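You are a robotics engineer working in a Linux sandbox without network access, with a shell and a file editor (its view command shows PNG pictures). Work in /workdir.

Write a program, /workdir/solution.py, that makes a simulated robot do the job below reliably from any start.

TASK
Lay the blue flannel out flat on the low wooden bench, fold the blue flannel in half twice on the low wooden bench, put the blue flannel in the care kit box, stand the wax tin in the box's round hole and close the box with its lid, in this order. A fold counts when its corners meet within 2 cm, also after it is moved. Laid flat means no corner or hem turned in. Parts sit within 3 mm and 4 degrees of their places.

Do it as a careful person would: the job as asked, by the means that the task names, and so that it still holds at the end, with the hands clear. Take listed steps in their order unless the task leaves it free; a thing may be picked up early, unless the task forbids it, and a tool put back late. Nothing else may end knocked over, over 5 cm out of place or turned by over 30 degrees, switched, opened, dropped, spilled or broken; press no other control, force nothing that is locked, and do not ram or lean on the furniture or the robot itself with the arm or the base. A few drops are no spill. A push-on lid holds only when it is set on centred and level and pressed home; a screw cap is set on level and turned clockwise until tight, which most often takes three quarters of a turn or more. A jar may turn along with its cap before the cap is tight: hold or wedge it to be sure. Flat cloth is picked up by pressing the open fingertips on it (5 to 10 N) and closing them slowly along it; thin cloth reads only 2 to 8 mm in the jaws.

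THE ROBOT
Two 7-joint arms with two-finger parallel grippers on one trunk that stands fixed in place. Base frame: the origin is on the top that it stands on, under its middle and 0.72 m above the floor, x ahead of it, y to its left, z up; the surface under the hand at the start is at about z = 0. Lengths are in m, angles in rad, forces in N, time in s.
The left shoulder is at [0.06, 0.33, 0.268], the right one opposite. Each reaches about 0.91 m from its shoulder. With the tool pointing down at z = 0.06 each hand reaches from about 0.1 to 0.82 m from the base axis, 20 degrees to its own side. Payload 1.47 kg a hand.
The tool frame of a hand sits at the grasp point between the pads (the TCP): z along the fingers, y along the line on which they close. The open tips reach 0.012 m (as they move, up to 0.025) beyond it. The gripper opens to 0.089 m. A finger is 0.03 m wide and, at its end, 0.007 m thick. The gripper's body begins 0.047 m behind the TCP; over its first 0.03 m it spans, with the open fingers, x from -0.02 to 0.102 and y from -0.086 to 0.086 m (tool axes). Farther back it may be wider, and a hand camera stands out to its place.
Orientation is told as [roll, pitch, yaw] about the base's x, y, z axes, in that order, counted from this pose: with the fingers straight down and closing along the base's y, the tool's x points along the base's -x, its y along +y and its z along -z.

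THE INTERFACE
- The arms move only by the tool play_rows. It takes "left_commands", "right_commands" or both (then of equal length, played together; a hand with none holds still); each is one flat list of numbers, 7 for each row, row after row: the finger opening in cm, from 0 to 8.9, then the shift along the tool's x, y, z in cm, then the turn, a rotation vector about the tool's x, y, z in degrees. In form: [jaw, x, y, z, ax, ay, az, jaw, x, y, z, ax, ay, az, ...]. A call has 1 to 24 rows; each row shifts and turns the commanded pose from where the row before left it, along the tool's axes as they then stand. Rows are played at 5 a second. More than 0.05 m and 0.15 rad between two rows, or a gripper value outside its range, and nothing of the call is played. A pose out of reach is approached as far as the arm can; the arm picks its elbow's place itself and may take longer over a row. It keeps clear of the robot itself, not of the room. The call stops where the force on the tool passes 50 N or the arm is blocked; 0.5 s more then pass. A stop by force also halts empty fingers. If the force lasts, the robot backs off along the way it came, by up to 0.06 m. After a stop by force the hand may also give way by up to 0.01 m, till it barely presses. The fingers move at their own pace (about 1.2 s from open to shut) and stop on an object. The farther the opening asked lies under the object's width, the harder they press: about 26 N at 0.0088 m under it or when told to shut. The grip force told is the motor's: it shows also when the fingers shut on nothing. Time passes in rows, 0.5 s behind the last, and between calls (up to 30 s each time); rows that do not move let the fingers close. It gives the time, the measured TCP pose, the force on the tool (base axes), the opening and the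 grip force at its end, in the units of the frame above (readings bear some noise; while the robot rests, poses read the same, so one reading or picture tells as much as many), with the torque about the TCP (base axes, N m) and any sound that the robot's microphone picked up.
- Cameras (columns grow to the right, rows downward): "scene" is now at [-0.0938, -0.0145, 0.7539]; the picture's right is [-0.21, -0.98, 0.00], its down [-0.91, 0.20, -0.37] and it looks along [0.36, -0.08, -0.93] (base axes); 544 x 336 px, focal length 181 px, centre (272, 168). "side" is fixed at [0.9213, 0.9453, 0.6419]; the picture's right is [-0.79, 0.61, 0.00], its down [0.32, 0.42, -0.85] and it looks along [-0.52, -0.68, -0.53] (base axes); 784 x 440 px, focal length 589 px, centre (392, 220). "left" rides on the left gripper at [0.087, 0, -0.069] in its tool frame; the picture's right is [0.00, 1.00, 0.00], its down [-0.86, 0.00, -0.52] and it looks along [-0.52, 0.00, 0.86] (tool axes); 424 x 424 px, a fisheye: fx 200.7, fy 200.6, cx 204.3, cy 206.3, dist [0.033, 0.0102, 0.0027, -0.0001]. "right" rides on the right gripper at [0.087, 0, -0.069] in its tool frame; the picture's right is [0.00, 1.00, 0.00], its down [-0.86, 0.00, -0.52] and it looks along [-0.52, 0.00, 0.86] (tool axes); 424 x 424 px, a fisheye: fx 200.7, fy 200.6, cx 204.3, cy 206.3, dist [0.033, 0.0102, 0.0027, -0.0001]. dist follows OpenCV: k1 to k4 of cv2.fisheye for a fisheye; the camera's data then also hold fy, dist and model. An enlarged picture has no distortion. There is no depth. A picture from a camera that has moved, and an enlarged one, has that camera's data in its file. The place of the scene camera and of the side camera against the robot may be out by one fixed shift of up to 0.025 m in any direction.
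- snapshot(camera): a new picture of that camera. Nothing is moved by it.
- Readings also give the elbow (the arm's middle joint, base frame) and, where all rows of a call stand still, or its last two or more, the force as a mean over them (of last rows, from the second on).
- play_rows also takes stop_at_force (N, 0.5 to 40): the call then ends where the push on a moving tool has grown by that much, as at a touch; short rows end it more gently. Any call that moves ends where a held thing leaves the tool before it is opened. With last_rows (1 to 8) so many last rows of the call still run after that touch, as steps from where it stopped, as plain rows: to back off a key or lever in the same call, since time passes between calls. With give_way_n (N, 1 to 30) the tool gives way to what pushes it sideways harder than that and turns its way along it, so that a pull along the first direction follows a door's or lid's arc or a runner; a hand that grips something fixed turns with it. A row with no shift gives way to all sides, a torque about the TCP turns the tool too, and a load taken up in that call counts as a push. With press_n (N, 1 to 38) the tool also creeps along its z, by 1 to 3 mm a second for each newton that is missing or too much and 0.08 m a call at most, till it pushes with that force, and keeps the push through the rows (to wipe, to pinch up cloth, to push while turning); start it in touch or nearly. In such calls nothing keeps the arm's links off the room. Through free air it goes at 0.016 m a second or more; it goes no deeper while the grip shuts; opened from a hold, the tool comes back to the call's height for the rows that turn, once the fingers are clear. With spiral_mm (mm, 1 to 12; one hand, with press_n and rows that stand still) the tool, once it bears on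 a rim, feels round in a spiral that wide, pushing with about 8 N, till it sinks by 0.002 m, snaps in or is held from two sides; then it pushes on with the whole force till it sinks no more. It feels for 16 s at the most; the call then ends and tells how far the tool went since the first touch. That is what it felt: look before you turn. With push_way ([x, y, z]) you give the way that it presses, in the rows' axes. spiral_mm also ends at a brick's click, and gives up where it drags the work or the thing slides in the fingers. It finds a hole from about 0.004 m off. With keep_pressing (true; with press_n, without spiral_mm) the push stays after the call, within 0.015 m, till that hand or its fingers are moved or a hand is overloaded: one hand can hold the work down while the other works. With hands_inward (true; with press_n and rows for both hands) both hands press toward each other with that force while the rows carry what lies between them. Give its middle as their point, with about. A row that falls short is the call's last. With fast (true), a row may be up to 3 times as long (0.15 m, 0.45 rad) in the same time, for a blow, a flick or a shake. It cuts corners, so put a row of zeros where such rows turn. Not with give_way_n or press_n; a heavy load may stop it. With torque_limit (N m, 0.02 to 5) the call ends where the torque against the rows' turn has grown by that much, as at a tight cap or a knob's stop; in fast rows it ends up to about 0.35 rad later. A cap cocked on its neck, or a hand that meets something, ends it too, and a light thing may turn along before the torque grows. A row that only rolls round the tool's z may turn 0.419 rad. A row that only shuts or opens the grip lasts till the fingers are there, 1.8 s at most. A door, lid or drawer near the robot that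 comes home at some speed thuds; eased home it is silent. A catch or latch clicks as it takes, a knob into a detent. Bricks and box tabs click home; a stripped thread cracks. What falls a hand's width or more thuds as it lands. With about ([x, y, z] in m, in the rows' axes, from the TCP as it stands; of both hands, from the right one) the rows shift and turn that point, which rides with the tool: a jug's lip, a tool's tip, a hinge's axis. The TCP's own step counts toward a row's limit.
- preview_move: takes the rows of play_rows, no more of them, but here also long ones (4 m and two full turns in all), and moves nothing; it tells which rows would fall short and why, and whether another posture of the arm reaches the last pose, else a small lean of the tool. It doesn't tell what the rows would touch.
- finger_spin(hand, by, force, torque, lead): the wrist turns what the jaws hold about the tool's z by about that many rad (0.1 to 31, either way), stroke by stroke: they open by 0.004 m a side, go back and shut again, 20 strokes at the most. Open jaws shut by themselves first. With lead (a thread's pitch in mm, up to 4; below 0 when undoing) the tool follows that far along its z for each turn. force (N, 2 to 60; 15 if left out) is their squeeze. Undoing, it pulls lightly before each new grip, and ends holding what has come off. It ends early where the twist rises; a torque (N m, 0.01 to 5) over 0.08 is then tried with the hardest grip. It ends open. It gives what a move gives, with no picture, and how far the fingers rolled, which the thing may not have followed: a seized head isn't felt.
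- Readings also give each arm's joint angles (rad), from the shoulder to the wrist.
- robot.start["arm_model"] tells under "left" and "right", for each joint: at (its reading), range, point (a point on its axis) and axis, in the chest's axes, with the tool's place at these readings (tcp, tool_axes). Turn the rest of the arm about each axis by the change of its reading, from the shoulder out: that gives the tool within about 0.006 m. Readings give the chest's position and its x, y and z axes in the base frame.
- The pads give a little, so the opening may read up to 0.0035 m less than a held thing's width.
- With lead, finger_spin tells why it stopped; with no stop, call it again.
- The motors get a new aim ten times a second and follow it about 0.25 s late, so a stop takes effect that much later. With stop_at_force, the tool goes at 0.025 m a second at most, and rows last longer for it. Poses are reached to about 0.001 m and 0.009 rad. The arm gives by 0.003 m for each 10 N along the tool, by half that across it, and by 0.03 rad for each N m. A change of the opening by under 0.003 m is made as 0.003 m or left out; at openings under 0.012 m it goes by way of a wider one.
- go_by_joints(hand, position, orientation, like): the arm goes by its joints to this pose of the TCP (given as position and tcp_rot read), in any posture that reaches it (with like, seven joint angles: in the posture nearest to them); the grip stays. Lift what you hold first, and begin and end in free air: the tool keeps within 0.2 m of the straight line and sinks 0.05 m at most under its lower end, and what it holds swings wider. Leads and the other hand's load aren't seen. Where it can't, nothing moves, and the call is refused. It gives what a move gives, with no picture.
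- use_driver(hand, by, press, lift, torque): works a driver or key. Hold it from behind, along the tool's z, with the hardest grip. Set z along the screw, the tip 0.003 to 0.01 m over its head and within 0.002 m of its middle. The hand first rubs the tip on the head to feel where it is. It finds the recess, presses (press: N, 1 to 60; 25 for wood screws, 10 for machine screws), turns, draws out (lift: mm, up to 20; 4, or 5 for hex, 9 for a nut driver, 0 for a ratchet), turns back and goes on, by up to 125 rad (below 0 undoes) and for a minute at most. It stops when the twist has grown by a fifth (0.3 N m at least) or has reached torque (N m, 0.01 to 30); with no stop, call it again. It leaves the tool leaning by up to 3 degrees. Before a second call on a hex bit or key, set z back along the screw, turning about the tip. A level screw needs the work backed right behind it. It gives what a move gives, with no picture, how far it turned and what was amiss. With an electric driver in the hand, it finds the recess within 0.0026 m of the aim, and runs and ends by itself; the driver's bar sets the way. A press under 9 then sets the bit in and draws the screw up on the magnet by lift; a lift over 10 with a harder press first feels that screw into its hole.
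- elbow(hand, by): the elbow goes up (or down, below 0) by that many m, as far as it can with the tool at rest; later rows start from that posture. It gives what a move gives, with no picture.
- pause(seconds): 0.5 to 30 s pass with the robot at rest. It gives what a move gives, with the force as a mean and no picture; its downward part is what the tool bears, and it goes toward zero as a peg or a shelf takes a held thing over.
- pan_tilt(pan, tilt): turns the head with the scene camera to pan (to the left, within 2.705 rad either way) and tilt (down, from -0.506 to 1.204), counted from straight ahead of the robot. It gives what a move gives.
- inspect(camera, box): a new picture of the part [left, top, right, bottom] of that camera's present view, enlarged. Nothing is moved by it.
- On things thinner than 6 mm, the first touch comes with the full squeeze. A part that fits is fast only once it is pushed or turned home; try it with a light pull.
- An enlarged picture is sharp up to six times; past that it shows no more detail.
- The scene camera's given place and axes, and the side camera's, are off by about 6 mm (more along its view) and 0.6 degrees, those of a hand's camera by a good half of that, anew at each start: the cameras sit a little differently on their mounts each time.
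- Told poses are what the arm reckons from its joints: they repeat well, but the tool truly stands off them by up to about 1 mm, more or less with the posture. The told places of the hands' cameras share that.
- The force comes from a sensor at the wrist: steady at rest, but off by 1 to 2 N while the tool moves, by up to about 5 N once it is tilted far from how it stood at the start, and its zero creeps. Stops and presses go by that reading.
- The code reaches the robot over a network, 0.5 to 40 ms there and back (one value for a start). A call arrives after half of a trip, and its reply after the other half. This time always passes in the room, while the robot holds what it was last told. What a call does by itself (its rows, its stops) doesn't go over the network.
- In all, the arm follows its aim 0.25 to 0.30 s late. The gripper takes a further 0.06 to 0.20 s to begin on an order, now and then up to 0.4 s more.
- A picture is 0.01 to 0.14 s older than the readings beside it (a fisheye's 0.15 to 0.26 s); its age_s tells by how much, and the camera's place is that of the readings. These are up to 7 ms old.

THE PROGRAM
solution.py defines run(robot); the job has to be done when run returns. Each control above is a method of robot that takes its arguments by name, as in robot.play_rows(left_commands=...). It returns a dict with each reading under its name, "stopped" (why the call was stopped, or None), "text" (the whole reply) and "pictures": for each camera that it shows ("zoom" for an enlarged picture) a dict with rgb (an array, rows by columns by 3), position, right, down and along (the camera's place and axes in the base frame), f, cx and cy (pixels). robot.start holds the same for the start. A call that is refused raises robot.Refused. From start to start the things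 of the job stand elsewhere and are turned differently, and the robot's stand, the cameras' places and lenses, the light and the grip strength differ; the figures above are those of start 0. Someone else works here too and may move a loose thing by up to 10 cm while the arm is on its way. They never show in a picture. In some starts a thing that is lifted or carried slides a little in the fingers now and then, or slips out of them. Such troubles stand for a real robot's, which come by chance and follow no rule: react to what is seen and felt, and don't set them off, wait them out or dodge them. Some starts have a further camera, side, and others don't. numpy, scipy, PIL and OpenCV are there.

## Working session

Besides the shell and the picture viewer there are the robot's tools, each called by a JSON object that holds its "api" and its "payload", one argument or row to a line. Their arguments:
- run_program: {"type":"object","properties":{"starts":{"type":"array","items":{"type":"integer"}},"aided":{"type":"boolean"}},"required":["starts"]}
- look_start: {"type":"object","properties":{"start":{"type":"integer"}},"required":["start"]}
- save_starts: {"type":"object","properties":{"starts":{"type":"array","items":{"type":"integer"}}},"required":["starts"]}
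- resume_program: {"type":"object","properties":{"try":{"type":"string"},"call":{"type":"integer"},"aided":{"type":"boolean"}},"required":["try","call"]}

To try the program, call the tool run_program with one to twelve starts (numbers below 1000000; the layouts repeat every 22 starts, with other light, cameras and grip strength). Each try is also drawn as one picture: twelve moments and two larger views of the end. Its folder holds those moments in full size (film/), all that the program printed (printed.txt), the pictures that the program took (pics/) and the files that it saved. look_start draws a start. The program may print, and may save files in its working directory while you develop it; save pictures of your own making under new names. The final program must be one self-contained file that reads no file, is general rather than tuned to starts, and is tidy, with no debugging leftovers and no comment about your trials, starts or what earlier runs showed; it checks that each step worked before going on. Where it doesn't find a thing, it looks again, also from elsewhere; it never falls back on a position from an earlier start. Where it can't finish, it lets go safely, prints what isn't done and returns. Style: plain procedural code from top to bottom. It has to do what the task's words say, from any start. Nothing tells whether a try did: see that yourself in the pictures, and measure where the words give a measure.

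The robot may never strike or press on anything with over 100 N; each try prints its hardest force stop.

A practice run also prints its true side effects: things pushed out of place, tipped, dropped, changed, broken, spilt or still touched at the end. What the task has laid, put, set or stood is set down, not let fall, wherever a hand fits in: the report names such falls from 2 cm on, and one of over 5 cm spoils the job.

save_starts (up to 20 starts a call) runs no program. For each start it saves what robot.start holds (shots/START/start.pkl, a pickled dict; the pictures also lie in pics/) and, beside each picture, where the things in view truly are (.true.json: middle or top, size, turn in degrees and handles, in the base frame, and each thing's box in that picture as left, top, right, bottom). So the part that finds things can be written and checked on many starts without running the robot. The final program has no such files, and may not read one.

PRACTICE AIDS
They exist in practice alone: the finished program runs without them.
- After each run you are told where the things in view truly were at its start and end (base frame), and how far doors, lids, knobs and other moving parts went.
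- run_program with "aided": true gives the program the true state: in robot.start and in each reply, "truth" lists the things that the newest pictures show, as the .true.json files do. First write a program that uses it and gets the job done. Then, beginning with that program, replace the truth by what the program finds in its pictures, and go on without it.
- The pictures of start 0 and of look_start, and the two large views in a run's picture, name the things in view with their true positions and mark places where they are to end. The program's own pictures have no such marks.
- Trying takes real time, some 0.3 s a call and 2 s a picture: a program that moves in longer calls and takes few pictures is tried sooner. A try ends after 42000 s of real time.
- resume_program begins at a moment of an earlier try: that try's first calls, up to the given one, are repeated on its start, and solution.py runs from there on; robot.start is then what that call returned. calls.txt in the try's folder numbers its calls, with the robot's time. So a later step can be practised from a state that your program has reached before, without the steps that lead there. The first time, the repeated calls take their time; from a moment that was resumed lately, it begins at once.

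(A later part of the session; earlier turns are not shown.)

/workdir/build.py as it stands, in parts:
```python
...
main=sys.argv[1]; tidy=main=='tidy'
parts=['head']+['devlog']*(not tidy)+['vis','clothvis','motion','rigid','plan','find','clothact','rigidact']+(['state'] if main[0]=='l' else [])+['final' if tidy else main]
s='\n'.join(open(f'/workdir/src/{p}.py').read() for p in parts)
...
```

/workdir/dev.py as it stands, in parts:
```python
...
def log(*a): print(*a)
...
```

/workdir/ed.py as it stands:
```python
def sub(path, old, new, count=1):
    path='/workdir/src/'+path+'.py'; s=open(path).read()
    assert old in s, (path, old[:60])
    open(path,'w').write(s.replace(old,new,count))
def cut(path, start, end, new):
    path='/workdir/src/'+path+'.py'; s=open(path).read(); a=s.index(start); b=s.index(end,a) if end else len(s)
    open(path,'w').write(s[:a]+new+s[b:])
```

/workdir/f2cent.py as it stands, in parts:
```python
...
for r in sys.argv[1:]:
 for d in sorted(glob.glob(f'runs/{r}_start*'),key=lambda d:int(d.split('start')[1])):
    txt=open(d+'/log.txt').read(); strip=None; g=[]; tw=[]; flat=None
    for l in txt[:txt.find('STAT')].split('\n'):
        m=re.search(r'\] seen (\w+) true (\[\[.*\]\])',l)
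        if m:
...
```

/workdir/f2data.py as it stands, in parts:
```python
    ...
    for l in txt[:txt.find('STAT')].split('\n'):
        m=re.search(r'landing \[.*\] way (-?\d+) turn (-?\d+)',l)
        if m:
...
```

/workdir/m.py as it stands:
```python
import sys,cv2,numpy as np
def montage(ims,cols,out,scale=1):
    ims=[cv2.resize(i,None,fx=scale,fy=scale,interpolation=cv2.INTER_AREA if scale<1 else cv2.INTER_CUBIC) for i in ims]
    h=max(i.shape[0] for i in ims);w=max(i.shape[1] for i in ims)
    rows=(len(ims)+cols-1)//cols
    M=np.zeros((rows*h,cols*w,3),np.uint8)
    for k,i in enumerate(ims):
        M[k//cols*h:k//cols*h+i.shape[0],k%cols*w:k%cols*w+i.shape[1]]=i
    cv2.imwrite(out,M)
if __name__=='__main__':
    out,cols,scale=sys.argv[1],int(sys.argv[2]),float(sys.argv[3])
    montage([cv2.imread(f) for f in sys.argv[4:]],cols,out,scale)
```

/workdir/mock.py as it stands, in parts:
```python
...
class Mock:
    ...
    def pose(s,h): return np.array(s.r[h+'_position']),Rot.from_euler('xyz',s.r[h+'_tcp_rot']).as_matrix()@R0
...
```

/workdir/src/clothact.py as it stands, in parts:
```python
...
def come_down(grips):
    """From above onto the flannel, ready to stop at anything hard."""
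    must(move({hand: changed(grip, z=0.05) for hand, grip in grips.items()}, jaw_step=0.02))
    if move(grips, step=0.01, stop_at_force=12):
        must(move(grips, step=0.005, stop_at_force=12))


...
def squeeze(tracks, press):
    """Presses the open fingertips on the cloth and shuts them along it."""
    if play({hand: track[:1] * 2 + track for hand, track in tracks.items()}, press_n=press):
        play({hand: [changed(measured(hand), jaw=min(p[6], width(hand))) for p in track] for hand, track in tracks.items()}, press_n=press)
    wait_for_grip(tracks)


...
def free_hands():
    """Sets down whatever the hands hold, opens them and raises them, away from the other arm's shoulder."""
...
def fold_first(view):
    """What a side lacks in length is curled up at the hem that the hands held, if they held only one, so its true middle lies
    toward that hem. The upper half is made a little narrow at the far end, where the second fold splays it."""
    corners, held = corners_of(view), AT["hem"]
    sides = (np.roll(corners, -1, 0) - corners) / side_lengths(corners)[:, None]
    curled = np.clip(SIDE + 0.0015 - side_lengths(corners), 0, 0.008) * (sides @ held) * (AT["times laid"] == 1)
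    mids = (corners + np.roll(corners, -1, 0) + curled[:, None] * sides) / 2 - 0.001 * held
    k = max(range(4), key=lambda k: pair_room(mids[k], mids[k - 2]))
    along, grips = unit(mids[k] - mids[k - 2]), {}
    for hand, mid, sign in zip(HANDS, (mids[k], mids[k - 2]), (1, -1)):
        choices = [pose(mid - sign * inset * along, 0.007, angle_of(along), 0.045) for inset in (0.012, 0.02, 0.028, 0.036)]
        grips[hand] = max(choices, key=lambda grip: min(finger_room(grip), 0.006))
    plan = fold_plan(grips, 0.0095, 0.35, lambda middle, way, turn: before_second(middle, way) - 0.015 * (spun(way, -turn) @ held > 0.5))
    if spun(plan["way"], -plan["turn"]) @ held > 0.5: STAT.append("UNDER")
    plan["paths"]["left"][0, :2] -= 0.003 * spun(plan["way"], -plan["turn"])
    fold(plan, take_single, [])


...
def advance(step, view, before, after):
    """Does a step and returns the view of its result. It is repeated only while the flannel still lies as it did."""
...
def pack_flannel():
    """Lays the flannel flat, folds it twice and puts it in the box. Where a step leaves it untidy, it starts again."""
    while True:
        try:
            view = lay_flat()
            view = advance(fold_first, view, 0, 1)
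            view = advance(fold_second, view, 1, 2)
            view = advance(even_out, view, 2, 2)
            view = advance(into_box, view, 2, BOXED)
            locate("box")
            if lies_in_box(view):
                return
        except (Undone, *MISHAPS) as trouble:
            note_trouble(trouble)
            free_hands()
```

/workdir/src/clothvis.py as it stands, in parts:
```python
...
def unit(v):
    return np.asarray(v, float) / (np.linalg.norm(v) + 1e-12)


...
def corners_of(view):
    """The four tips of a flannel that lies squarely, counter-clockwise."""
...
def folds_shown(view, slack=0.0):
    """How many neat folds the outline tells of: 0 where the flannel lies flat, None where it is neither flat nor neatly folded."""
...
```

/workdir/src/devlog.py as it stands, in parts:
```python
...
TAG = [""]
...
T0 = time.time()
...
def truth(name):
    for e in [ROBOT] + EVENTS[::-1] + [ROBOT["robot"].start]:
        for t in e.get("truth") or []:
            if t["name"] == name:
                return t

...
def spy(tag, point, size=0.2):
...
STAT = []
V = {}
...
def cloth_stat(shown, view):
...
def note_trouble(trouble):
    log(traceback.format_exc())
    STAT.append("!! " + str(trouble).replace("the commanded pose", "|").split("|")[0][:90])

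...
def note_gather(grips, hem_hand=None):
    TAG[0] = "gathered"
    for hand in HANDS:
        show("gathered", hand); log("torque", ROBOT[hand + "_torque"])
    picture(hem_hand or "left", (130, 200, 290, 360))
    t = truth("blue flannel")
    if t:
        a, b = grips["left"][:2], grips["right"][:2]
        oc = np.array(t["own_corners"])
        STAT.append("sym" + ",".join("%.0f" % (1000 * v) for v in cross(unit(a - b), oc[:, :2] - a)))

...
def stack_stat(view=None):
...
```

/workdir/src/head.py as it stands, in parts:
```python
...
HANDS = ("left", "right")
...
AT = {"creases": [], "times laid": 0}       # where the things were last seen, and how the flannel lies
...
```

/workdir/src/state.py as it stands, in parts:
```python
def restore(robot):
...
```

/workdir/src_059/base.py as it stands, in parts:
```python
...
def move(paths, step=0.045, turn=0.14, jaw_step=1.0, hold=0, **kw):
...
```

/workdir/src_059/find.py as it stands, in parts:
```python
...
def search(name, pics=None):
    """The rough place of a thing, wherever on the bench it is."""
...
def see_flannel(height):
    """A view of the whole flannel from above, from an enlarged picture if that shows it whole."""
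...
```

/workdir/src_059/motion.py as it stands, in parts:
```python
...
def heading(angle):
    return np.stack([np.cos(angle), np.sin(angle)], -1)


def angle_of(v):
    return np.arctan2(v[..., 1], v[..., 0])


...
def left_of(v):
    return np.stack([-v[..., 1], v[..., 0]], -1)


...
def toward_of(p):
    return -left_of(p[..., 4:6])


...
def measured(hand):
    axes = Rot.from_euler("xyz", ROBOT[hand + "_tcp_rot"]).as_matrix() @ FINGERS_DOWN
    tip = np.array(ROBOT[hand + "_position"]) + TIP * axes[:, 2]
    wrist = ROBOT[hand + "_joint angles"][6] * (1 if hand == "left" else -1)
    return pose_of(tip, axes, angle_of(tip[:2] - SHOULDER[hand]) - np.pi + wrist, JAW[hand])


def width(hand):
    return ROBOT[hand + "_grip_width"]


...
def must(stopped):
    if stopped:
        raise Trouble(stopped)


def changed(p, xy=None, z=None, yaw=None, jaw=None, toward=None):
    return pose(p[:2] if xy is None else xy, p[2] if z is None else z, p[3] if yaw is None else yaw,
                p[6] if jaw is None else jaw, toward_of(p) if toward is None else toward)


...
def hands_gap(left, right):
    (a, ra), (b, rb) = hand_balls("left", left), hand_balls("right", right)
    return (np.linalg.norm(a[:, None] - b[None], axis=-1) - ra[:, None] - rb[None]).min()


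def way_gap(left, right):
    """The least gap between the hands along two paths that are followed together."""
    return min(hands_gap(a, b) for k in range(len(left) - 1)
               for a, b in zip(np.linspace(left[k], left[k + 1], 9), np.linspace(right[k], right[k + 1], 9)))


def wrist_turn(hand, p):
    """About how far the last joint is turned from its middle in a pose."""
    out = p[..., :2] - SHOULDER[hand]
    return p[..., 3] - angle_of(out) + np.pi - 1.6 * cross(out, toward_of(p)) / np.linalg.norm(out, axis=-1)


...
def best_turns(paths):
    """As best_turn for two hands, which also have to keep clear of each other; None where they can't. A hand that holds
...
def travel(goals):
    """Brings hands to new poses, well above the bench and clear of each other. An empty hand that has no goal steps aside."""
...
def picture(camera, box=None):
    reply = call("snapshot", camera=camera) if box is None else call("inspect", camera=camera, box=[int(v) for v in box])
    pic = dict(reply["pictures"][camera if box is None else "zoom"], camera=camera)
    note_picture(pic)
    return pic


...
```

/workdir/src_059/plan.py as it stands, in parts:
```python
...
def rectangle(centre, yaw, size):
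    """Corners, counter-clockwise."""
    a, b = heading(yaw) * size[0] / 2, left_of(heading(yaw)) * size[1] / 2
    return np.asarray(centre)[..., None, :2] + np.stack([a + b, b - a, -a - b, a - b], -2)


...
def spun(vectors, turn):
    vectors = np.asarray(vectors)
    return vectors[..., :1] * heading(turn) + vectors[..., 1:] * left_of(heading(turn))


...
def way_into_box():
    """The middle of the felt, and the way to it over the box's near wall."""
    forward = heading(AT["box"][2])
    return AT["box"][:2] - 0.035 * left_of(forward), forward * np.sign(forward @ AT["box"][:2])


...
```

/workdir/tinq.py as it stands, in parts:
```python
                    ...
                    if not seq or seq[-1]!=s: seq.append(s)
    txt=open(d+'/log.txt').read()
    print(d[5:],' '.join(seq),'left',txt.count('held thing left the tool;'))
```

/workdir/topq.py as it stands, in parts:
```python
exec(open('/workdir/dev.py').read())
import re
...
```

View /tmp/a.png

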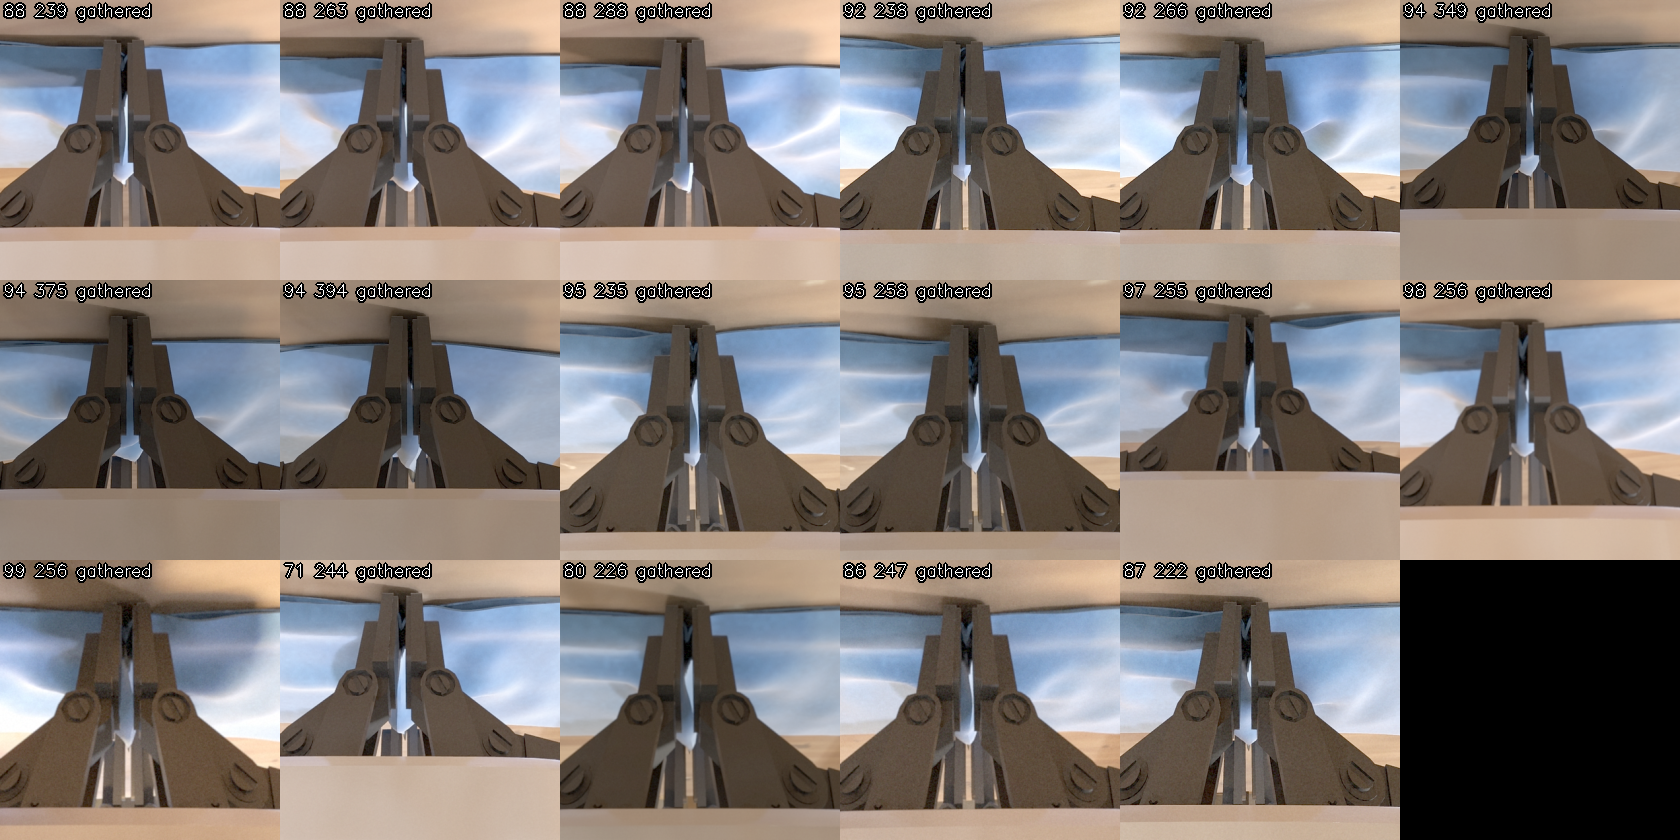

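```bash
cd /workdir && cat > f2take.py <<'EOF'
exec(open('/workdir/dev.py').read())
import re,ast
rows=[]
for r in sys.argv[1:]:
 for d in sorted(glob.glob(f'runs/{r}_start*'),key=lambda d:int(d.split('start')[1])):
    txt=open(d+'/log.txt').read(); cur=None; way=None; flat=None; turn=0
    for l in txt[:txt.find('STAT')].split('\n'):
        m=re.search(r'landing \[.*\] way (-?\d+) turn (-?\d+)',l)
        if m:
            if cur is None: way=heading(np.radians(float(m[1]))); turn=np.radians(float(m[2]))
            continue
        m=re.search(r'\] seen (\w+) true (\[\[.*\]\])',l)
        if m:
            oc=np.array(ast.literal_eval(m[2]))
            if cur is not None and cur['g']: cur['res']=1000*np.linalg.norm(oc[:,None]-oc[None],axis=-1).max(); rows.append(cur)
            cur=None
            dd=np.sort(np.linalg.norm(oc[:,None]-oc[None],axis=-1)[np.triu_indices(4,1)])
            if dd[0]>0.25: flat=oc
            elif m[1]=='1' and flat is not None:
                w0=spun(way,-turn); cur=dict(d=d[5:],oc=oc,way=way,low=np.argsort(-flat[:,:2]@w0)[:2],up=np.argsort(flat[:,:2]@w0)[:2],g=[],tw=[],lift=[]); flat=None
            continue
        if cur is None: continue
        m=re.search(r'\] (gathered|bite) (left|right) \[(.*?)\] F \[(.*?)\] w ([\d.]+) ([\d.]+)',l)
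        if m:
            p=np.array(m[3].split(),float)
            if m[1]=='gathered': cur['g'].append((m[2],p,1000*float(m[5]),np.array(m[4].split(','),float),float(m[6])))
            elif p[2]>0.1: cur['lift'].append((m[2],1000*float(m[5])))
        m=re.search(r"twist \{'(\w+)': np.float64\((.*?)\), '(\w+)': np.float64\((.*?)\)",l)
        if m: cur['tw'].append({m[1]:float(m[2]),m[3]:float(m[4])})
out=[]
for r in rows:
    g=sorted(r['g'][:2],key=lambda x:x[1][:2]@r['way']); h,c=g; oc=r['oc'][:,:2]; w=r['way']; e=left_of(w)
    lo,up=oc[r['low']],oc[r['up']]
    e=unit(lo[0]-lo[1]); e*=np.sign(e@left_of(w)); n=-left_of(e)
    f=lambda p,q:(1000*(p[:2]-q.mean(0))@n,1000*(p[:2]-q.mean(0))@e)
    out.append((h[2],'%-11s %s w%.1f (c %.1f) n%d lift %s res %2.0f | in low %4.1f up %4.1f | along low %4.1f up %4.1f crease %4.1f | len %3.0f %3.0f | z %.1f cz %.1f span %.0f| F %s g%.0f tw %s'%(r['d'],h[0][0],h[2],c[2],len(r['g'])//2,[x[1] for x in r['lift'] if x[0]==h[0]],r['res'],f(h[1],lo)[0],f(h[1],up)[0],f(h[1],lo)[1],f(h[1],up)[1],f(c[1],lo)[1],1000*np.linalg.norm(lo[0]-lo[1]),1000*np.linalg.norm(up[0]-up[1]),1000*h[1][2],1000*c[1][2],1000*np.linalg.norm((h[1]-c[1])[:2]),np.round([h[3][:2]@n,h[3][:2]@e],1),h[4],np.round([t[h[0]] for t in r['tw'][:2]],2))))
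for _,l in sorted(out): print(l)
EOF
python3 f2take.py 056 059 064 057 058 060 061 062 063
```

```text
064_start92 l w2.4 (c 4.0) n2 lift [3.6] res 16 | in low 18.2 up 17.8 | along low  4.2 up  0.2 crease  2.4 | len 293 296 | z 3.4 cz 4.6 span 111| F [-1.2  0.9] g28 tw [-0.09  0.01]
056_start63 l w2.5 (c 3.6) n2 lift [4.8] res 19 | in low  9.6 up 14.4 | along low  0.0 up  1.5 crease  5.1 | len 294 299 | z 2.3 cz 4.6 span 115| F [0.5 0.9] g28 tw [-0.02 -0.03]
064_start94 l w2.7 (c 3.2) n3 lift [] res 294 | in low 13.7 up 15.1 | along low -0.6 up  0.2 crease  1.7 | len 294 295 | z 2.3 cz 4.5 span 111| F [-0.  -1.3] g9 tw [-0.06 -0.01]
059_start83 r w2.8 (c 4.0) n2 lift [3.6] res 77 | in low 14.7 up 18.5 | along low -3.0 up -1.2 crease -1.8 | len 296 298 | z 2.8 cz 4.4 span 115| F [-1.2 -0.6] g4 tw [0.1  0.01]
064_start88 l w2.8 (c 4.0) n3 lift [2.8] res 81 | in low 11.6 up 17.7 | along low -1.5 up -0.7 crease  2.7 | len 295 297 | z 2.8 cz 4.0 span 112| F [-0.2  1. ] g7 tw [-0.07 -0.01]
059_start78 l w2.9 (c 4.0) n2 lift [4.8] res 25 | in low 12.3 up 20.3 | along low  9.9 up  0.9 crease 15.1 | len 280 293 | z 2.7 cz 4.4 span 113| F [-0.9  0.7] g6 tw [-0.03 -0.09]
059_start78 r w2.9 (c 3.5) n3 lift [2.4] res 59 | in low 16.3 up 16.7 | along low -2.8 up -3.1 crease -3.1 | len 296 290 | z 3.1 cz 4.6 span 110| F [-0.5  0.1] g6 tw [0.11 0.04]
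056_start44 l w3.2 (c 4.8) n3 lift [] res 290 | in low  4.3 up  7.0 | along low  0.2 up -0.1 crease  4.1 | len 295 295 | z 2.6 cz 4.5 span 121| F [-0.8  0.6] g4 tw [-0.11 -0.05]
056_start51 l w3.2 (c 3.6) n3 lift [] res 297 | in low  6.5 up  8.6 | along low -3.0 up -2.7 crease  0.5 | len 295 296 | z 2.3 cz 4.7 span 123| F [ 0.3 -0.4] g4 tw [ 0.03 -0.02]
056_start60 l w3.2 (c 3.2) n3 lift [3.6] res 21 | in low  4.5 up  6.9 | along low  1.1 up -0.6 crease  1.7 | len 295 297 | z 2.5 cz 4.2 span 121| F [-0.7  0.5] g4 tw [ 0.01 -0.08]
064_start95 l w3.2 (c 4.1) n2 lift [4.4] res 22 | in low 15.4 up 16.1 | along low  2.3 up -0.1 crease  1.6 | len 296 296 | z 2.9 cz 4.5 span 111| F [-0.6  1.3] g12 tw [ 0.01 -0.03]
059_start69 l w3.3 (c 3.9) n2 lift [4.8] res 29 | in low 17.4 up 19.1 | along low  3.1 up  2.0 crease  2.8 | len 298 297 | z 3.1 cz 4.3 span 113| F [-1.5  0.7] g28 tw [-0.11  0.02]
059_start68 r w3.6 (c 4.0) n1 lift [3.6] res 28 | in low 14.1 up 16.4 | along low -1.2 up -2.4 crease  0.7 | len 297 296 | z 2.3 cz 4.4 span 113| F [-0.7 -0.2] g28 tw [0.1  0.05]
059_start71 l w3.7 (c 3.7) n1 lift [3.7] res 29 | in low 16.5 up 18.5 | along low  1.0 up -0.6 crease  3.5 | len 295 296 | z 2.7 cz 5.4 span 112| F [ 0.2 -0.3] g5 tw [-0.13 -0.11]
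059_start80 l w3.9 (c 4.4) n1 lift [3.9] res 27 | in low 16.6 up 18.8 | along low -1.2 up -1.8 crease -0.7 | len 295 296 | z 2.8 cz 4.2 span 111| F [-0.9  0.8] g7 tw [-0.1  -0.01]
064_start97 l w4.0 (c 4.0) n1 lift [2.9] res 42 | in low 15.5 up 17.9 | along low -0.6 up -0.0 crease  0.5 | len 296 296 | z 3.2 cz 3.8 span 112| F [-0.6  0.9] g3 tw [ 0.   -0.04]
059_start72 l w4.1 (c 4.3) n1 lift [4.1000000000000005] res 22 | in low 17.3 up 18.7 | along low -0.3 up -0.2 crease -1.0 | len 294 297 | z 3.1 cz 4.4 span 113| F [-2.  -0.3] g28 tw [-0.06  0.03]
059_start87 l w4.1 (c 4.1) n1 lift [4.1000000000000005] res 17 | in low 16.5 up 19.9 | along low  1.5 up  0.5 crease  3.5 | len 295 298 | z 3.0 cz 4.3 span 111| F [-1.7 -1.4] g28 tw [-0.09  0.01]
056_start45 l w4.2 (c 4.6) n1 lift [4.2] res 19 | in low  6.9 up  8.8 | along low  1.6 up  0.8 crease  1.3 | len 295 295 | z 3.5 cz 4.4 span 122| F [0.5 0.1] g27 tw [-0.06  0.01]
059_start76 l w4.3 (c 3.1) n1 lift [4.3] res 16 | in low 17.2 up 18.5 | along low  0.4 up -0.3 crease  0.9 | len 295 292 | z 3.1 cz 4.9 span 110| F [-0.7  1.1] g28 tw [ 0.   -0.01]
056_start52 l w4.4 (c 3.6) n1 lift [4.4] res  9 | in low 12.3 up 14.2 | along low  0.9 up -0.0 crease  2.0 | len 296 292 | z 3.0 cz 4.0 span 115| F [-0.3  0.4] g28 tw [-0.1   0.04]
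056_start53 l w4.4 (c 5.2) n1 lift [4.4] res 17 | in low  5.8 up  8.5 | along low  1.3 up -0.1 crease  3.7 | len 296 298 | z 2.9 cz 4.9 span 122| F [-0.1  0.4] g28 tw [-0.1  -0.01]
056_start57 l w4.4 (c 3.9) n1 lift [4.4] res 16 | in low 11.9 up 13.6 | along low -0.5 up  0.1 crease  3.3 | len 295 297 | z 3.1 cz 4.9 span 115| F [0.7 0.6] g28 tw [ 0.01 -0.05]
064_start98 l w4.6 (c 4.2) n1 lift [4.6] res 16 | in low 17.4 up 19.7 | along low  0.5 up  0.6 crease  0.4 | len 296 296 | z 3.1 cz 4.1 span 111| F [-1.1  0.2] g28 tw [-0.03 -0.05]
059_start86 l w4.7 (c 3.2) n1 lift [4.7] res 18 | in low 15.8 up 17.4 | along low  1.4 up  0.2 crease  1.8 | len 295 296 | z 2.7 cz 4.2 span 111| F [ 0.7 -0.3] g16 tw [-0.11 -0.02]
064_start99 l w4.7 (c 3.6) n1 lift [4.7] res 16 | in low 15.0 up 17.9 | along low -0.1 up -0.0 crease  3.4 | len 295 297 | z 2.5 cz 5.0 span 112| F [-0.   1.2] g28 tw [-0.19 -0.01]
056_start48 l w4.8 (c 3.1) n1 lift [4.8] res 43 | in low 12.6 up 15.3 | along low  0.0 up -1.3 crease -0.9 | len 295 297 | z 3.3 cz 5.7 span 115| F [0.1 0.4] g28 tw [-0.06 -0.07]
056_start55 l w4.8 (c 3.7) n1 lift [4.8] res 16 | in low  3.9 up  7.0 | along low -0.5 up -0.0 crease  2.7 | len 295 296 | z 2.4 cz 4.6 span 120| F [0.1 0.5] g27 tw [-0.2  -0.09]
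059_start71 l w4.8 (c 4.4) n1 lift [4.8] res 13 | in low 17.4 up 18.8 | along low  1.9 up -0.4 crease  1.2 | len 294 294 | z 3.0 cz 4.8 span 112| F [ 0.4 -0.6] g25 tw [-0.18  0.01]
059_start81 l w4.9 (c 4.6) n1 lift [4.6] res 19 | in low 17.9 up 20.4 | along low  0.1 up -1.4 crease  0.9 | len 296 289 | z 3.1 cz 4.7 span 109| F [-0.4  1.5] g28 tw [-0.14 -0.03]
059_start80 r w6.0 (c 3.6) n1 lift [4.4] res 20 | in low 14.2 up 16.3 | along low -1.1 up  0.4 crease  0.7 | len 296 296 | z 3.6 cz 4.6 span 111| F [-1.4  0.3] g18 tw [0.16 0.01]
```

```bash
cd /workdir && cat src/clothvis.py | sed -n 1,200p; sed -n 60,150p src/plan.py; cat src/state.py | cut -c1-330
```

```text
# ---------------------------------------------------------------- seeing the flannel

def tints(image):
    """Logarithms of green to red and of blue to green: colour, whatever the brightness."""
    image = cv2.GaussianBlur(image, (0, 0), 0.8) + 3
    return np.log(image[..., 1] / image[..., 0]), np.log(image[..., 2] / image[..., 1])


def cloth_mask(image, valid, least_blue):
    """The flannel in a top view: the bluish patch that holds the most plain blue."""
    green, blue = tints(image)
    core = valid & (blue > 0.03) & (green + blue > 0.15) & (image[..., 2] > 25)
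    loose = (valid & (blue > least_blue) & (green + blue > -0.12)).astype(np.uint8)
    count, labels = cv2.connectedComponents(cv2.morphologyEx(loose, cv2.MORPH_OPEN, np.ones((2, 2))) & loose, connectivity=4)
    votes = np.bincount(labels[core], minlength=count)
    votes[0] = 0
    if votes.max() < 300:
        return np.zeros_like(loose)
    mask = cv2.dilate((labels == votes.argmax()).astype(np.uint8), np.ones((3, 3))) & loose
    outlines = cv2.findContours(mask, cv2.RETR_EXTERNAL, cv2.CHAIN_APPROX_NONE)[0]
    return cv2.drawContours(np.zeros_like(mask), [max(outlines, key=cv2.contourArea)], -1, 1, cv2.FILLED)


def outline_of(mask, points):
    """The outline of a mask in the base frame, counter-clockwise, a point every millimetre."""
    cells = max(cv2.findContours(mask, cv2.RETR_EXTERNAL, cv2.CHAIN_APPROX_NONE)[0], key=len)[:, 0]
    line = gaussian_filter1d(points[cells[:, 1], cells[:, 0], :2], 1.0, axis=0, mode="wrap")
    if cross(line, np.roll(line, -1, 0)).sum() < 0:
        line = line[::-1]
    line = np.vstack([line, line[:1]])
    run = np.r_[0, np.cumsum(np.linalg.norm(np.diff(line, axis=0), axis=1))]
    at = np.arange(0, run[-1], 0.001)
    return np.stack([np.interp(at, run, line[:, 0]), np.interp(at, run, line[:, 1])], 1)


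def cross(a, b):
    return a[..., 0] * b[..., 1] - a[..., 1] * b[..., 0]


def unit(v):
    return np.asarray(v, float) / (np.linalg.norm(v) + 1e-12)


def fit_line(points):
    """Middle, direction (from the first point to the last) and scatter of a run of points."""
    middle = points.mean(0)
    _, spread, axes = np.linalg.svd(points - middle, full_matrices=False)
    return middle, axes[0] * np.sign(axes[0] @ (points[-1] - points[0])), spread[1] / np.sqrt(len(points))


def meet(p, d, q, e):
    return p + d * cross(q - p, e) / (cross(d, e) + 1e-12)


def cloth_view(pic, centre, half=0.3, z=0.002):
    """What one picture shows of the flannel, or None."""
    image, valid, points = top_view(pic, centre, half, z)
    least_blue = -0.13
    if "box" in AT:
        least_blue = np.where(point_gaps(points[..., :2], footprint("box")) < 0.004, 0.06, least_blue)
    mask = cloth_mask(image, valid, least_blue)
    if mask.sum() < 3000:
        return None
    outline = outline_of(mask, points)
    cells = np.round((outline - points[0, 0, :2]) / 0.001).astype(int).clip(0, len(mask) - 1)
    rim = cv2.erode(valid.astype(np.uint8), np.ones((7, 7)), borderValue=0)[cells[:, 0], cells[:, 1]] == 0
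    return {"pic": pic, "eye": frame(pic)[0], "mask": mask, "points": points, "outline": outline, "rim": rim,
            "whole": not rim.any(), "area": mask.sum() * 1e-6, "centre": points[mask > 0][:, :2].mean(0)}


def straight_run(line, k, way):
    """The outline as it leaves its point k one way: a place on it, its direction, and for how many millimetres it is straight."""
    middle, direction, _ = fit_line(line[(k + way * np.arange(3, 17)) % len(line)])
    for length in range(20, 64, 4):
        longer = fit_line(line[(k + way * np.arange(3, length + 1)) % len(line)])
        if longer[2] > 0.0006 + 4e-6 * length:
            return middle, direction, length - 4
        if length <= 32:
            middle, direction, _ = longer
    return middle, direction, 60


def tips_of(view):
    """The pointed places of the outline, each with the two hems that leave it, counter-clockwise first."""
    line = view["outline"]
    back, ahead = line - np.roll(line, 9, 0), np.roll(line, -9, 0) - line
    turn = np.arctan2(cross(back, ahead), (back * ahead).sum(1))
    tips = []
    for k in np.flatnonzero((turn > 0.65) & (turn == maximum_filter1d(turn, 17, mode="wrap")) & ~view["rim"]):
        (p, d, run_d), (q, e, run_e) = straight_run(line, k, 1), straight_run(line, k, -1)
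        point, angle = meet(p, d, q, e), np.degrees(np.arccos(np.clip(d @ e, -1, 1)))
        blunt = np.linalg.norm(point - line[k])
        doubt = max(angle - 95, 0) / 25 + 600 * min(blunt, 0.01) - min(run_d, run_e) / 60
        tips.append({"point": point if blunt < 0.008 else line[k], "hems": np.array([d, e]), "runs": (run_d, run_e), "doubt": doubt, "eye": view["eye"]})
    return tips


def crossing(eyes, points):
    """Where the rays from these eyes through these points of the bench meet, and by how much they miss each other."""
    ways = np.c_[points, np.full(len(points), 0.002)] - eyes
    ways /= np.linalg.norm(ways, axis=1)[:, None]
    across = np.eye(3) - ways[:, :, None] * ways[:, None]
    point = np.linalg.solve(across.sum(0) + np.diag([0, 0, 1e-4]), np.einsum("kij,kj->i", across, eyes))
    return point, np.linalg.norm(np.einsum("kij,kj->ki", across, point - eyes), axis=1).max()


def likely_corners(views):
    """The tips that several views show, the least doubtful first: a true corner lies on the bench, square and with straight
    hems, and the end of a fold doesn't."""
    groups = []
    for tip in sorted((tip for view in views for tip in tips_of(view)), key=lambda tip: tip["doubt"]):
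        for group in groups:
            if (np.linalg.norm(group[0]["point"] - tip["point"]) < 0.014 and unit(group[0]["hems"].sum(0)) @ unit(tip["hems"].sum(0)) > 0.7
                    and not any(np.allclose(known["eye"], tip["eye"]) for known in group)):
                group.append(tip)
                break
        else:
            groups.append([tip])
    corners = []
    for group in (group for group in groups if len(group) > 1):
        every = {key: np.array([tip[key] for tip in group]) for key in group[0]}
        point, miss = crossing(every["eye"], every["point"])
        doubt = np.median(every["doubt"]) + 250 * np.clip(point[2], 0.002, 0.014) + 500 * miss + len(views) - len(group) - 1
        corners.append({"point": point[:2], "hems": np.array([unit(hem) for hem in np.median(every["hems"], 0)]),
                        "runs": np.median(every["runs"], 0), "doubt": doubt})
    return sorted(corners, key=lambda corner: corner["doubt"])


def neighbours(corners, outline):
    """Pairs of corners that one hem may join, the likeliest first; each corner's side tells which of its hems that is."""
    line = gaussian_filter1d(outline, 4.0, axis=0, mode="wrap")
    at = [np.linalg.norm(line - corner["point"], axis=1).argmin() for corner in corners]
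    pairs = []
    for (a, start), (b, end) in permutations(zip(corners, at), 2):
        count, chord = (end - start) % len(line), b["point"] - a["point"]
        path = np.vstack([a["point"], np.roll(line, -start, 0)[:count + 1], b["point"]])
        length, apart = np.linalg.norm(np.diff(path, axis=0), axis=1).sum(), np.linalg.norm(chord)
        straight = ramp(apart, 0.22, 0.27) * ramp(np.abs(cross(unit(chord), path - a["point"])).max(), 0.035, 0.015)
        passed = sum(max(3.5 - corner["doubt"], 0) for corner, k in zip(corners, at) if 15 < (k - start) % len(line) < count - 15)
        misfit = max(length - 0.305, 0) * 60 + max(0.22 - length, 0) * 30 + max(apart - 0.3, 0) * 200
        pairs.append((a["doubt"] + b["doubt"] + misfit + passed - 3 * straight, dict(a, side=0), dict(b, side=1)))
    return sorted(pairs, key=lambda pair: pair[0])


def frame_of(view):
    """The corners of the smallest rectangle round the outline, counter-clockwise."""
    rough = cv2.boxPoints(cv2.minAreaRect((view["outline"] * 1000).astype(np.float32))).astype(float) / 1000
    return rough if cross(rough[1] - rough[0], rough[2] - rough[1]) > 0 else rough[::-1]


def corners_of(view):
    """The four tips of a flannel that lies squarely, counter-clockwise."""
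    line, rough, corners = view["outline"], frame_of(view), []
    for k in range(4):
        way = unit(unit(rough[k] - rough[k - 1]) + unit(rough[k] - rough[k - 3]))
        far = line @ way
        tip = line[far > far.max() - 0.002].mean(0)
        corners.append(tip + way * (far.max() + 0.0013 - tip @ way))
    return np.array(corners)


def bluntness(view):
    """How far the outline stays, at its worst corner, from where the two edges next to that corner would meet."""
    line, rough, gaps = view["outline"], frame_of(view), []
    for k in range(4):
        ways = [unit(rough[k - 3] - rough[k]), unit(rough[k - 1] - rough[k])]
        edges = []
        for way, inward in (ways, ways[::-1]):
            along, inside = (line - rough[k]) @ way, (line - rough[k]) @ inward
            near = (along > 0.018) & (along < 0.07) & (inside < np.minimum(0.8 * along, 0.035))
            edges += fit_line(line[near])[:2] if near.sum() > 15 else (rough[k], way)
        gaps.append(np.linalg.norm(line - meet(*edges), axis=1).min())
    return max(gaps)


def side_lengths(corners):
    return np.linalg.norm(np.roll(corners, -1, 0) - corners, axis=1)


def squarely(view):
    """Whether the outline has four corners and not much besides."""
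    return bluntness(view) < 0.016 and inside(corners_of(view), view["outline"]) > -0.032


def folds_shown(view, slack=0.0):
    """How many neat folds the outline tells of: 0 where the flannel lies flat, None where it is neither flat nor neatly folded."""
    sides, share, gap = np.sort(side_lengths(corners_of(view))), view["area"] / SIDE**2, bluntness(view)
    short, long = np.sort(side_lengths(frame_of(view))[:2])
    log("shape", "share %.3f" % share, sides, "rect %.3f %.3f gap %.4f" % (short, long, gap))
    if share > 0.965 and sides[0] > 0.2845 and gap < 0.008 + slack:
        return 0
    if 0.47 < share and short < 0.157 and 0.29 < sides[2] and long < 0.31 and gap < 0.01:
        return 1
    if 0.235 < share and long < 0.17 and gap < 0.016:
        return 2
    return None
    """Where to lay the flannel: its middle and the direction from the right hand to the left. trailing is +1 where the
    flannel is to lie to the left of that direction, else -1."""
    centre, along = places(np.radians(np.arange(0, 181, 7.5)))
    across = along * SIDE / 2
    ahead = left_of(across)
    front, rear = (1.3, 1.0) if trailing > 0 else (1.0, 1.3)
    room = clearance(centre[:, None] + np.stack([across + front * ahead, front * ahead - across, -across - rear * ahead, across - rear * ahead], 1))
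    back = trailing * ahead
    arms = np.min([pair_room(centre + 0.9 * across + k * back, centre - 0.9 * across + k * back) for k in (1.5, -0.9)], 0)
    for hand, sign in zip(HANDS, (1, -1)):
        arms = np.minimum(arms, 0.665 - np.linalg.norm(centre + 0.9 * sign * across + 1.5 * back - SHOULDER[hand], axis=1))
    best = (np.minimum(room, arms + 0.015) + 0.1 * np.minimum(arms, 0.05) + 0.1 * np.minimum(room, 0.05)).argmax()
    log("work place", centre[best], along[best], "room", room[best], "arms", arms[best])
    return centre[best], along[best]


def drag_end(hand, anchor, start):
    """Where a hand can drag the flannel to, away from the anchor, so that it trails over free bench within the other hand's reach."""
    way = heading(np.radians(np.arange(0, 360, 5)))
    end, tail, side = anchor + 0.37 * way, anchor + 0.1 * way, 0.07 * left_of(way)
    room = clearance(np.stack([end + side, tail + side, tail - side, end - side], 1))
    arms = pair_room(end, tail) if hand == "left" else pair_room(tail, end)
    best = (np.minimum(np.minimum(room, arms), 0.03) - 0.05 * np.linalg.norm(end - start, axis=1)).argmax()
    log("drag end", hand, anchor, end[best], room[best], arms[best])
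    return end[best]


def spun(vectors, turn):
    vectors = np.asarray(vectors)
    return vectors[..., :1] * heading(turn) + vectors[..., 1:] * left_of(heading(turn))


def arm_room(paths, period):
    """The room for both arms and wrists along paths, given by stop and by choice. The hands may be turned by whole periods."""
    rooms = [pair_room(*(paths[hand][..., :2] + 0.3 * toward_of(paths[hand]) for hand in HANDS)).min(0)]
    for hand, path in paths.items():
        turns = wrist_turn(hand, path)
        rooms.append(0.12 * (2.85 - np.ptp(turns, axis=0) / 2 - np.abs(wrap((turns.max(0) + turns.min(0)) / 2, period))))
    return np.min(rooms, 0)


def side_by_side(ends, across):
    """The grips for the second fold, at the two long edges of the doubled flannel. The hands turn their cameras away from
    each other and lean outward, so that the pads' outer corners bear on the edges."""
    return {hand: pose(ends[hand] - 0.017 * sign * across, 0.012, angle_of(-sign * across), 0.045, 0.25 * sign * across) for hand, sign in zip(HANDS, (1, -1))}


def second_room(middle, across):
    """The room for the grips of the second fold; across leads from the right hand to the left."""
    grips = side_by_side({"left": middle + SIDE / 4 * across, "right": middle - SIDE / 4 * across}, across)
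    return arm_room({hand: grip[None] for hand, grip in grips.items()}, 2 * np.pi)


def before_second(middle, way):
    """How well a first fold that lies here suits the second, which is to face the box."""
    aside = way @ left_of(way_into_box()[1])
    return np.minimum(np.maximum(second_room(middle, way), second_room(middle, -way)), 0.025) + 0.03 * np.abs(aside) - 0.0025 * aside


def way_into_box():
    """The middle of the felt, and the way to it over the box's near wall."""
    forward = heading(AT["box"][2])
    return AT["box"][:2] - 0.035 * left_of(forward), forward * np.sign(forward @ AT["box"][:2])


def before_box(middle, way):
    """How well a second fold that lies here suits being drawn into the box by its crease."""
    felt, forward = way_into_box()
    return 0.15 * np.minimum(((felt - 0.17 * forward - middle) * way).sum(-1), 0.08) + 0.015 * way @ forward


def crease_ahead(grips):
    """How far ahead of the middle of a fold the fingertips lay it down: the gathered ridge lies down beyond them."""
    return SIDE / 4 + 0.0145 - (grips["left"][6] + grips["right"][6]) / 4


def landing_place(grips, landing, outlook):
    """Where to lay a fold down: its middle, the way from there to its crease, and how far the hands turn meanwhile."""
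    pivot, across = (grips["left"][:2] + grips["right"][:2]) / 2, grips["left"][:2] - grips["right"][:2]
    turns = angle_of(across) + np.radians(np.arange(-67.5, 68, 7.5))
    middle, way = places(np.r_[turns - np.pi / 2, turns + np.pi / 2])
    turn, length = wrap(angle_of(left_of(way)) - angle_of(across), np.pi), np.linalg.norm(across) + 0.03
    paths = {hand: np.array([np.broadcast_to(grip, (len(turn), 7))] + [
        pose(middle + (crease_ahead(grips) - behind) * way + spun(grip[:2] - pivot, turn), z, grip[3] + turn, 0, spun(toward_of(grip), turn) + tip * way)
        for behind, z, tip in (landing[0], (-0.03, 0.01, landing[-1][2]))]) for hand, grip in grips.items()}
    rooms = np.array([clearance(rectangle(middle - 0.01 * way, angle_of(way), (0.2, length))),
                      shapes_gap(rectangle(middle + 0.1 * way, angle_of(way), (0.14, length)), footprint("box")),
                      arm_room(paths, 2 * np.pi if length < 0.2 else np.pi)])
    best = (2 * np.minimum(rooms.min(0), 0.02) + 0.1 * np.minimum(rooms, 0.06).sum(0) + outlook(middle, way, turn) - 0.003 * np.abs(turn)).argmax()
    log("landing", middle[best], "way %.0f turn %.0f" % (np.degrees(angle_of(way[best])), np.degrees(turn[best])), rooms[:, best], outlook(middle[best], way[best], turn[best]).round(3))
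    return middle[best], way[best], turn[best]
def restore(robot):
    ROBOT.update(robot.start, robot=robot)
    ROBOT["bench pictures"] = []
    JAW.update({h: (0 if ROBOT[h + "_grasp_force"] > 5 else width(h)) for h in HANDS})
    MOUNT.update({k: np.array(v) for k, v in {'left': [-0.0014, 0.00332, 0.00349, 0.00943, 0.0, 0.00174], 'right': [0.0, 0.0, 0.0, 0.0, 0.0, 0.0]}.items()})
    AT.update(box=np.array([0.686, 0.254] + [np.radians(45.0), RIM, 0, 0]), lid=np.array([0.22, -0.223] + [np.radians(43.0), LID_TOP, 0, 0]), tin=np.array([0.126, -0.011] + [0, TIN_TOP, 0, 0]), flannel=np.array([0.39, 0.086]))
    BENCH[:] = [4.847, 4.5387, 4.2056]
    AT["creases"] = [heading(np.radians(-54))]
    if type(robot).__name__ != "Mock": SIDECAM["side"] = {k: np.array(v) for k, v in {'position': [1.4364, 0.1484, 0.3572], 'right': [0.0678, 0.9977, 0.0], 'down': [0.2215, -0.0151, -0.9751], 'along': [-0.9728, 0.0662, -0.222], 'f': 543.4, 'cx': 392.0, 'cy': 220.0}.items()}
    if type(robot).__name__ == "Mock": robot.cloth = rectangle(AT["flannel"], angle_of(AT["creases"][0]), (0.148, 0.296)); robot.box[:2] = AT["box"][:2]; robot.lid[:3] = AT["lid"][:3]
```

```bash
cd /workdir && cp -r src src_064 && PYTHONPATH=. python3 - <<'EOF'
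from ed import *
sub('clothact','''    plan["paths"]["left"][0, :2] -= 0.003 * spun(plan["way"], -plan["turn"])\n''','')
sub('clothact','''so its true middle lies
    toward that hem. The upper half is made a little narrow at the far end, where the second fold splays it."""''','''so its true middle lies
    toward that hem."""''')
sub('clothact','''            view = advance(even_out, view, 2, 2)\n''','')
EOF
cat > src/l9.py <<'EOF'

def note_flap(tag, point, size=0.07):
    TAG[0] = "flap " + tag; picture("left", (110, 150, 310, 350))
    t = truth("blue flannel")
    oc = np.array(t["own_corners"]); q = 1000 * (oc[:, :2] - V["origin"])
    STAT.append("\n    %s w%.1f/%.1f top%.0f " % (tag, 1000 * width("left"), 1000 * width("right"), 1000 * t["top_z"]) + " ".join("%d(%.0f %.0f z%.0f)" % (k, -q[k] @ AT["creases"][1], -q[k] @ AT["creases"][0], 1000 * oc[k, 2]) for k in range(4)))
    if size: spy("flap side " + tag, point, size)


def fold_over(view):
    corners, out = corners_of(view), left_of(AT["creases"][0])
    out = out * np.sign(out @ way_into_box()[1])
    near, far = (sorted(corners[k], key=lambda c: -c @ left_of(out)) for k in np.argsort(corners @ out).reshape(2, 2))
    out = unit(sum(far) - sum(near))
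    bite, paths = V["bite"], {}
    for hand, sign, start, end in zip(HANDS, (1, -1), far, near):
        side = sign * left_of(out)
        edge, goal = start - V["inset"] * side, end - V["inset"] * side + V["short"] * out
        grip = pose(edge + (0.008 - bite) / 2 * out, 0.008, angle_of(-side), bite + 0.008, 0.07 * out + V["lean"] * side)
        held = edge - (bite - 0.002) * out
        paths[hand] = [grip] + [pose(held + share * (goal - held), z, grip[3], 0, V["lean"] * side - tip * V["tip"] * out)
                                for share, z, tip in ((0.03, 0.035, 0), (0.3, 0.095, 0), (0.6, 0.1, 0.3), (0.87, 0.055, 0.8), (0.99, 0.025, 1), (1, V["low"], 1))]
    log("over", paths)
    paths = best_turns(paths)
    log("gap", way_gap(paths["left"], paths["right"]))
    V["origin"] = near[int(near[0] @ AT["creases"][0] > near[1] @ AT["creases"][0])]
    AT["creases"] = [AT["creases"][0], out]
    travel({hand: changed(path[0], z=0.1) for hand, path in paths.items()})
    grips = {hand: path[0] for hand, path in paths.items()}
    come_down(grips)
    jaws = np.r_[np.arange(bite + 0.008, 0.0125, -0.005), 0, 0]
    squeeze({hand: [changed(grip, xy=grip[:2] - out * (grip[6] - max(jaw, 0.005)) / 2, jaw=jaw) for jaw in jaws] for hand, grip in grips.items()}, V["press"])
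    note_flap("taken", np.r_[sum(far) / 2, 0.02], 0.1)
    must(move({hand: path[1:4] for hand, path in paths.items()}, step=0.02))
    note_flap("over", np.r_[view["centre"], 0.04], 0.17)
    must(move({hand: path[4:] for hand, path in paths.items()}, step=0.015))
    note_flap("down", np.r_[(sum(near) / 2 + view["centre"]) / 2, 0.01], 0.12)
    AT["flannel"] = (sum(near) / 2 + view["centre"]) / 2
    return paths, out, near


def run(robot):
    restore(robot)
    V.update({"steps": 1, "jam": 0.02, "box": 0.015, "bite": 0.025, "inset": 0.019, "lean": 0.1, "short": 0.008, "tip": 0.3, "low": 0.011, "press": 7})
    V.update(XVAR)
    try:
        view = see_flannel(0.33)
        paths, out, near = fold_over(view)
        opened = {hand: changed(measured(hand), jaw=0.02, xy=measured(hand)[:2] + 0.008 * out) for hand in HANDS}
        must(move(opened, rest=3))
        note_flap("opened", np.r_[sum(near) / 2, 0.01], 0.09)
        must(move({hand: changed(p, xy=p[:2] - 0.02 * out, jaw=0.03) for hand, p in opened.items()}, step=0.005))
        note_flap("swept20", np.r_[sum(near) / 2, 0.01], 0)
        must(move({hand: changed(p, xy=p[:2] - 0.05 * out, jaw=0.03) for hand, p in opened.items()}, step=0.006))
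        note_flap("swept50", np.r_[sum(near) / 2, 0.01], 0)
        must(move({hand: changed(measured(hand), z=0.1, toward=toward_of(paths[hand][1])) for hand in HANDS}))
        if type(robot).__name__ == "Mock": robot.cloth = rectangle(AT["flannel"], angle_of(AT["creases"][0]), (0.148, 0.148))
        view = see_flannel(0.26); cloth_stat(folds_shown(view), view); stack_stat(view)
        spy("flap side left", np.r_[AT["flannel"], 0.01], 0.12)
    except (Trouble, Undone) as e:
        note_trouble(e); free_hands()
    log("STAT", *STAT)
    print(*STAT, "real", round(time.time() - T0))
EOF
python3 build.py l9 && python3 mock.py 13 2>&1 | tail -20; grep -A16 "over {" /tmp/mock13/log.txt | cut -c1-900; grep gap /tmp/mock13/log.txt; grep -n "" runs/048_start13/calls.txt | sed -n 143,148p
```

```text
Traceback (most recent call last):
  File "/workdir/mock.py", line 100, in <module>
    g={};exec(compile(open('/workdir/solution.py').read(),'/workdir/solution.py','exec'),g);m=Mock(int(i));m.g=g;hook(g,m);g['run'](m);print(i,*g['STAT'])
                                                                                                                           ~~~~~~~~^^^
  File "/workdir/solution.py", line 2279, in run
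    paths, out, near = fold_over(view)
                       ~~~~~~~~~^^^^^^
  File "/workdir/solution.py", line 2256, in fold_over
    log("gap", way_gap(paths["left"], paths["right"]))
                       ~~~~~^^^^^^^^
TypeError: 'NoneType' object is not subscriptable
[   3.7     1] over {'left': [array([ 0.4691,  0.2109,  0.008 , -0.9459, -0.1221, -0.0017,  0.033 ]), array([ 0.4509,  0.1978,  0.035 , -0.9459, -0.0811, -0.0585,  0.    ]), array([ 0.3934,  0.1563,  0.095 , -0.9459, -0.0811, -0.0585,  0.    ]), array([ 0.3295,  0.1101,  0.1   , -0.9459, -0.0285, -0.1315,  0.    ]), array([ 0.272 ,  0.0685,  0.055 , -0.9459,  0.0593, -0.2531,  0.    ]), array([ 0.2464,  0.0501,  0.025 , -0.9459,  0.0944, -0.3018,  0.    ]), array([ 0.2443,  0.0485,  0.011 , -0.9459,  0.0944, -0.3018,  0.    ])], 'right': [array([0.5328, 0.1224, 0.008 , 2.1957, 0.0402, 0.1153, 0.033 ]), array([0.5146, 0.1094, 0.035 , 2.1957, 0.0811, 0.0585, 0.    ]), array([0.4572, 0.068 , 0.095 , 2.1957, 0.0811, 0.0585, 0.    ]), array([ 0.3933,  0.022 ,  0.1   ,  2.1957,  0.1338, -0.0145,  0.    ]), array([ 0.3359, -0.0193,  0.055 ,  2.1957,  0.2215, -0.1361,  0.    ]), array([ 0.3103, 
143:143 206.7 s go_by_joints
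144:144 208.3 s go_by_joints
145:145 209.8 s play_rows
146:146 209.9 s snapshot
147:147 210.0 s inspect
148:148 212.9 s go_by_joints
```

```bash
cd /workdir && cat > /tmp/t.py <<'EOF'
exec(open('/workdir/dev.py').read())
out=heading(np.radians(36))
for lean in (0.1,0.13,0.16,0.2):
  for inset in (0.016,0.019):
    P={}
    for hand,sign in zip(HANDS,(1,-1)):
        side=sign*left_of(out); c=np.array([0.39,0.086])
        P[hand]=[pose(c+0.14*out+(0.074-inset)*side,0.008,angle_of(-side),0.033,0.07*out+lean*side),pose(c+(0.074-inset)*side,0.1,angle_of(-side),0,lean*side),pose(c-0.14*out+(0.074-inset)*side,0.01,angle_of(-side),0,-0.3*out+lean*side)]
    print(lean,inset,[round(hands_gap(a,b),4) for a,b in zip(P['left'],P['right'])],[np.round(wrist_turn(h,np.array(P[h])),2) for h in HANDS])
EOF
python3 /tmp/t.py
```

```text
0.1 0.016 [np.float64(0.0233), np.float64(0.0233), np.float64(0.0229)] [array([2.29, 2.73, 3.68]), array([4.76, 4.71, 4.54])]
0.1 0.019 [np.float64(0.0173), np.float64(0.0173), np.float64(0.0169)] [array([2.29, 2.73, 3.68]), array([4.75, 4.7 , 4.53])]
0.13 0.016 [np.float64(0.031), np.float64(0.031), np.float64(0.0305)] [array([2.26, 2.71, 3.68]), array([4.8 , 4.75, 4.58])]
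0.13 0.019 [np.float64(0.025), np.float64(0.025), np.float64(0.0245)] [array([2.26, 2.72, 3.68]), array([4.8 , 4.75, 4.57])]
0.16 0.016 [np.float64(0.0387), np.float64(0.0387), np.float64(0.0381)] [array([2.23, 2.7 , 3.68]), array([4.85, 4.8 , 4.63])]
0.16 0.019 [np.float64(0.0327), np.float64(0.0327), np.float64(0.0321)] [array([2.23, 2.7 , 3.68]), array([4.85, 4.8 , 4.62])]
0.2 0.016 [np.float64(0.0491), np.float64(0.0491), np.float64(0.0483)] [array([2.19, 2.68, 3.69]), array([4.92, 4.86, 4.69])]
0.2 0.019 [np.float64(0.0431), np.float64(0.0431), np.float64(0.0423)] [array([2.19, 2.68, 3.69]), array([4.91, 4.86, 4.68])]
```

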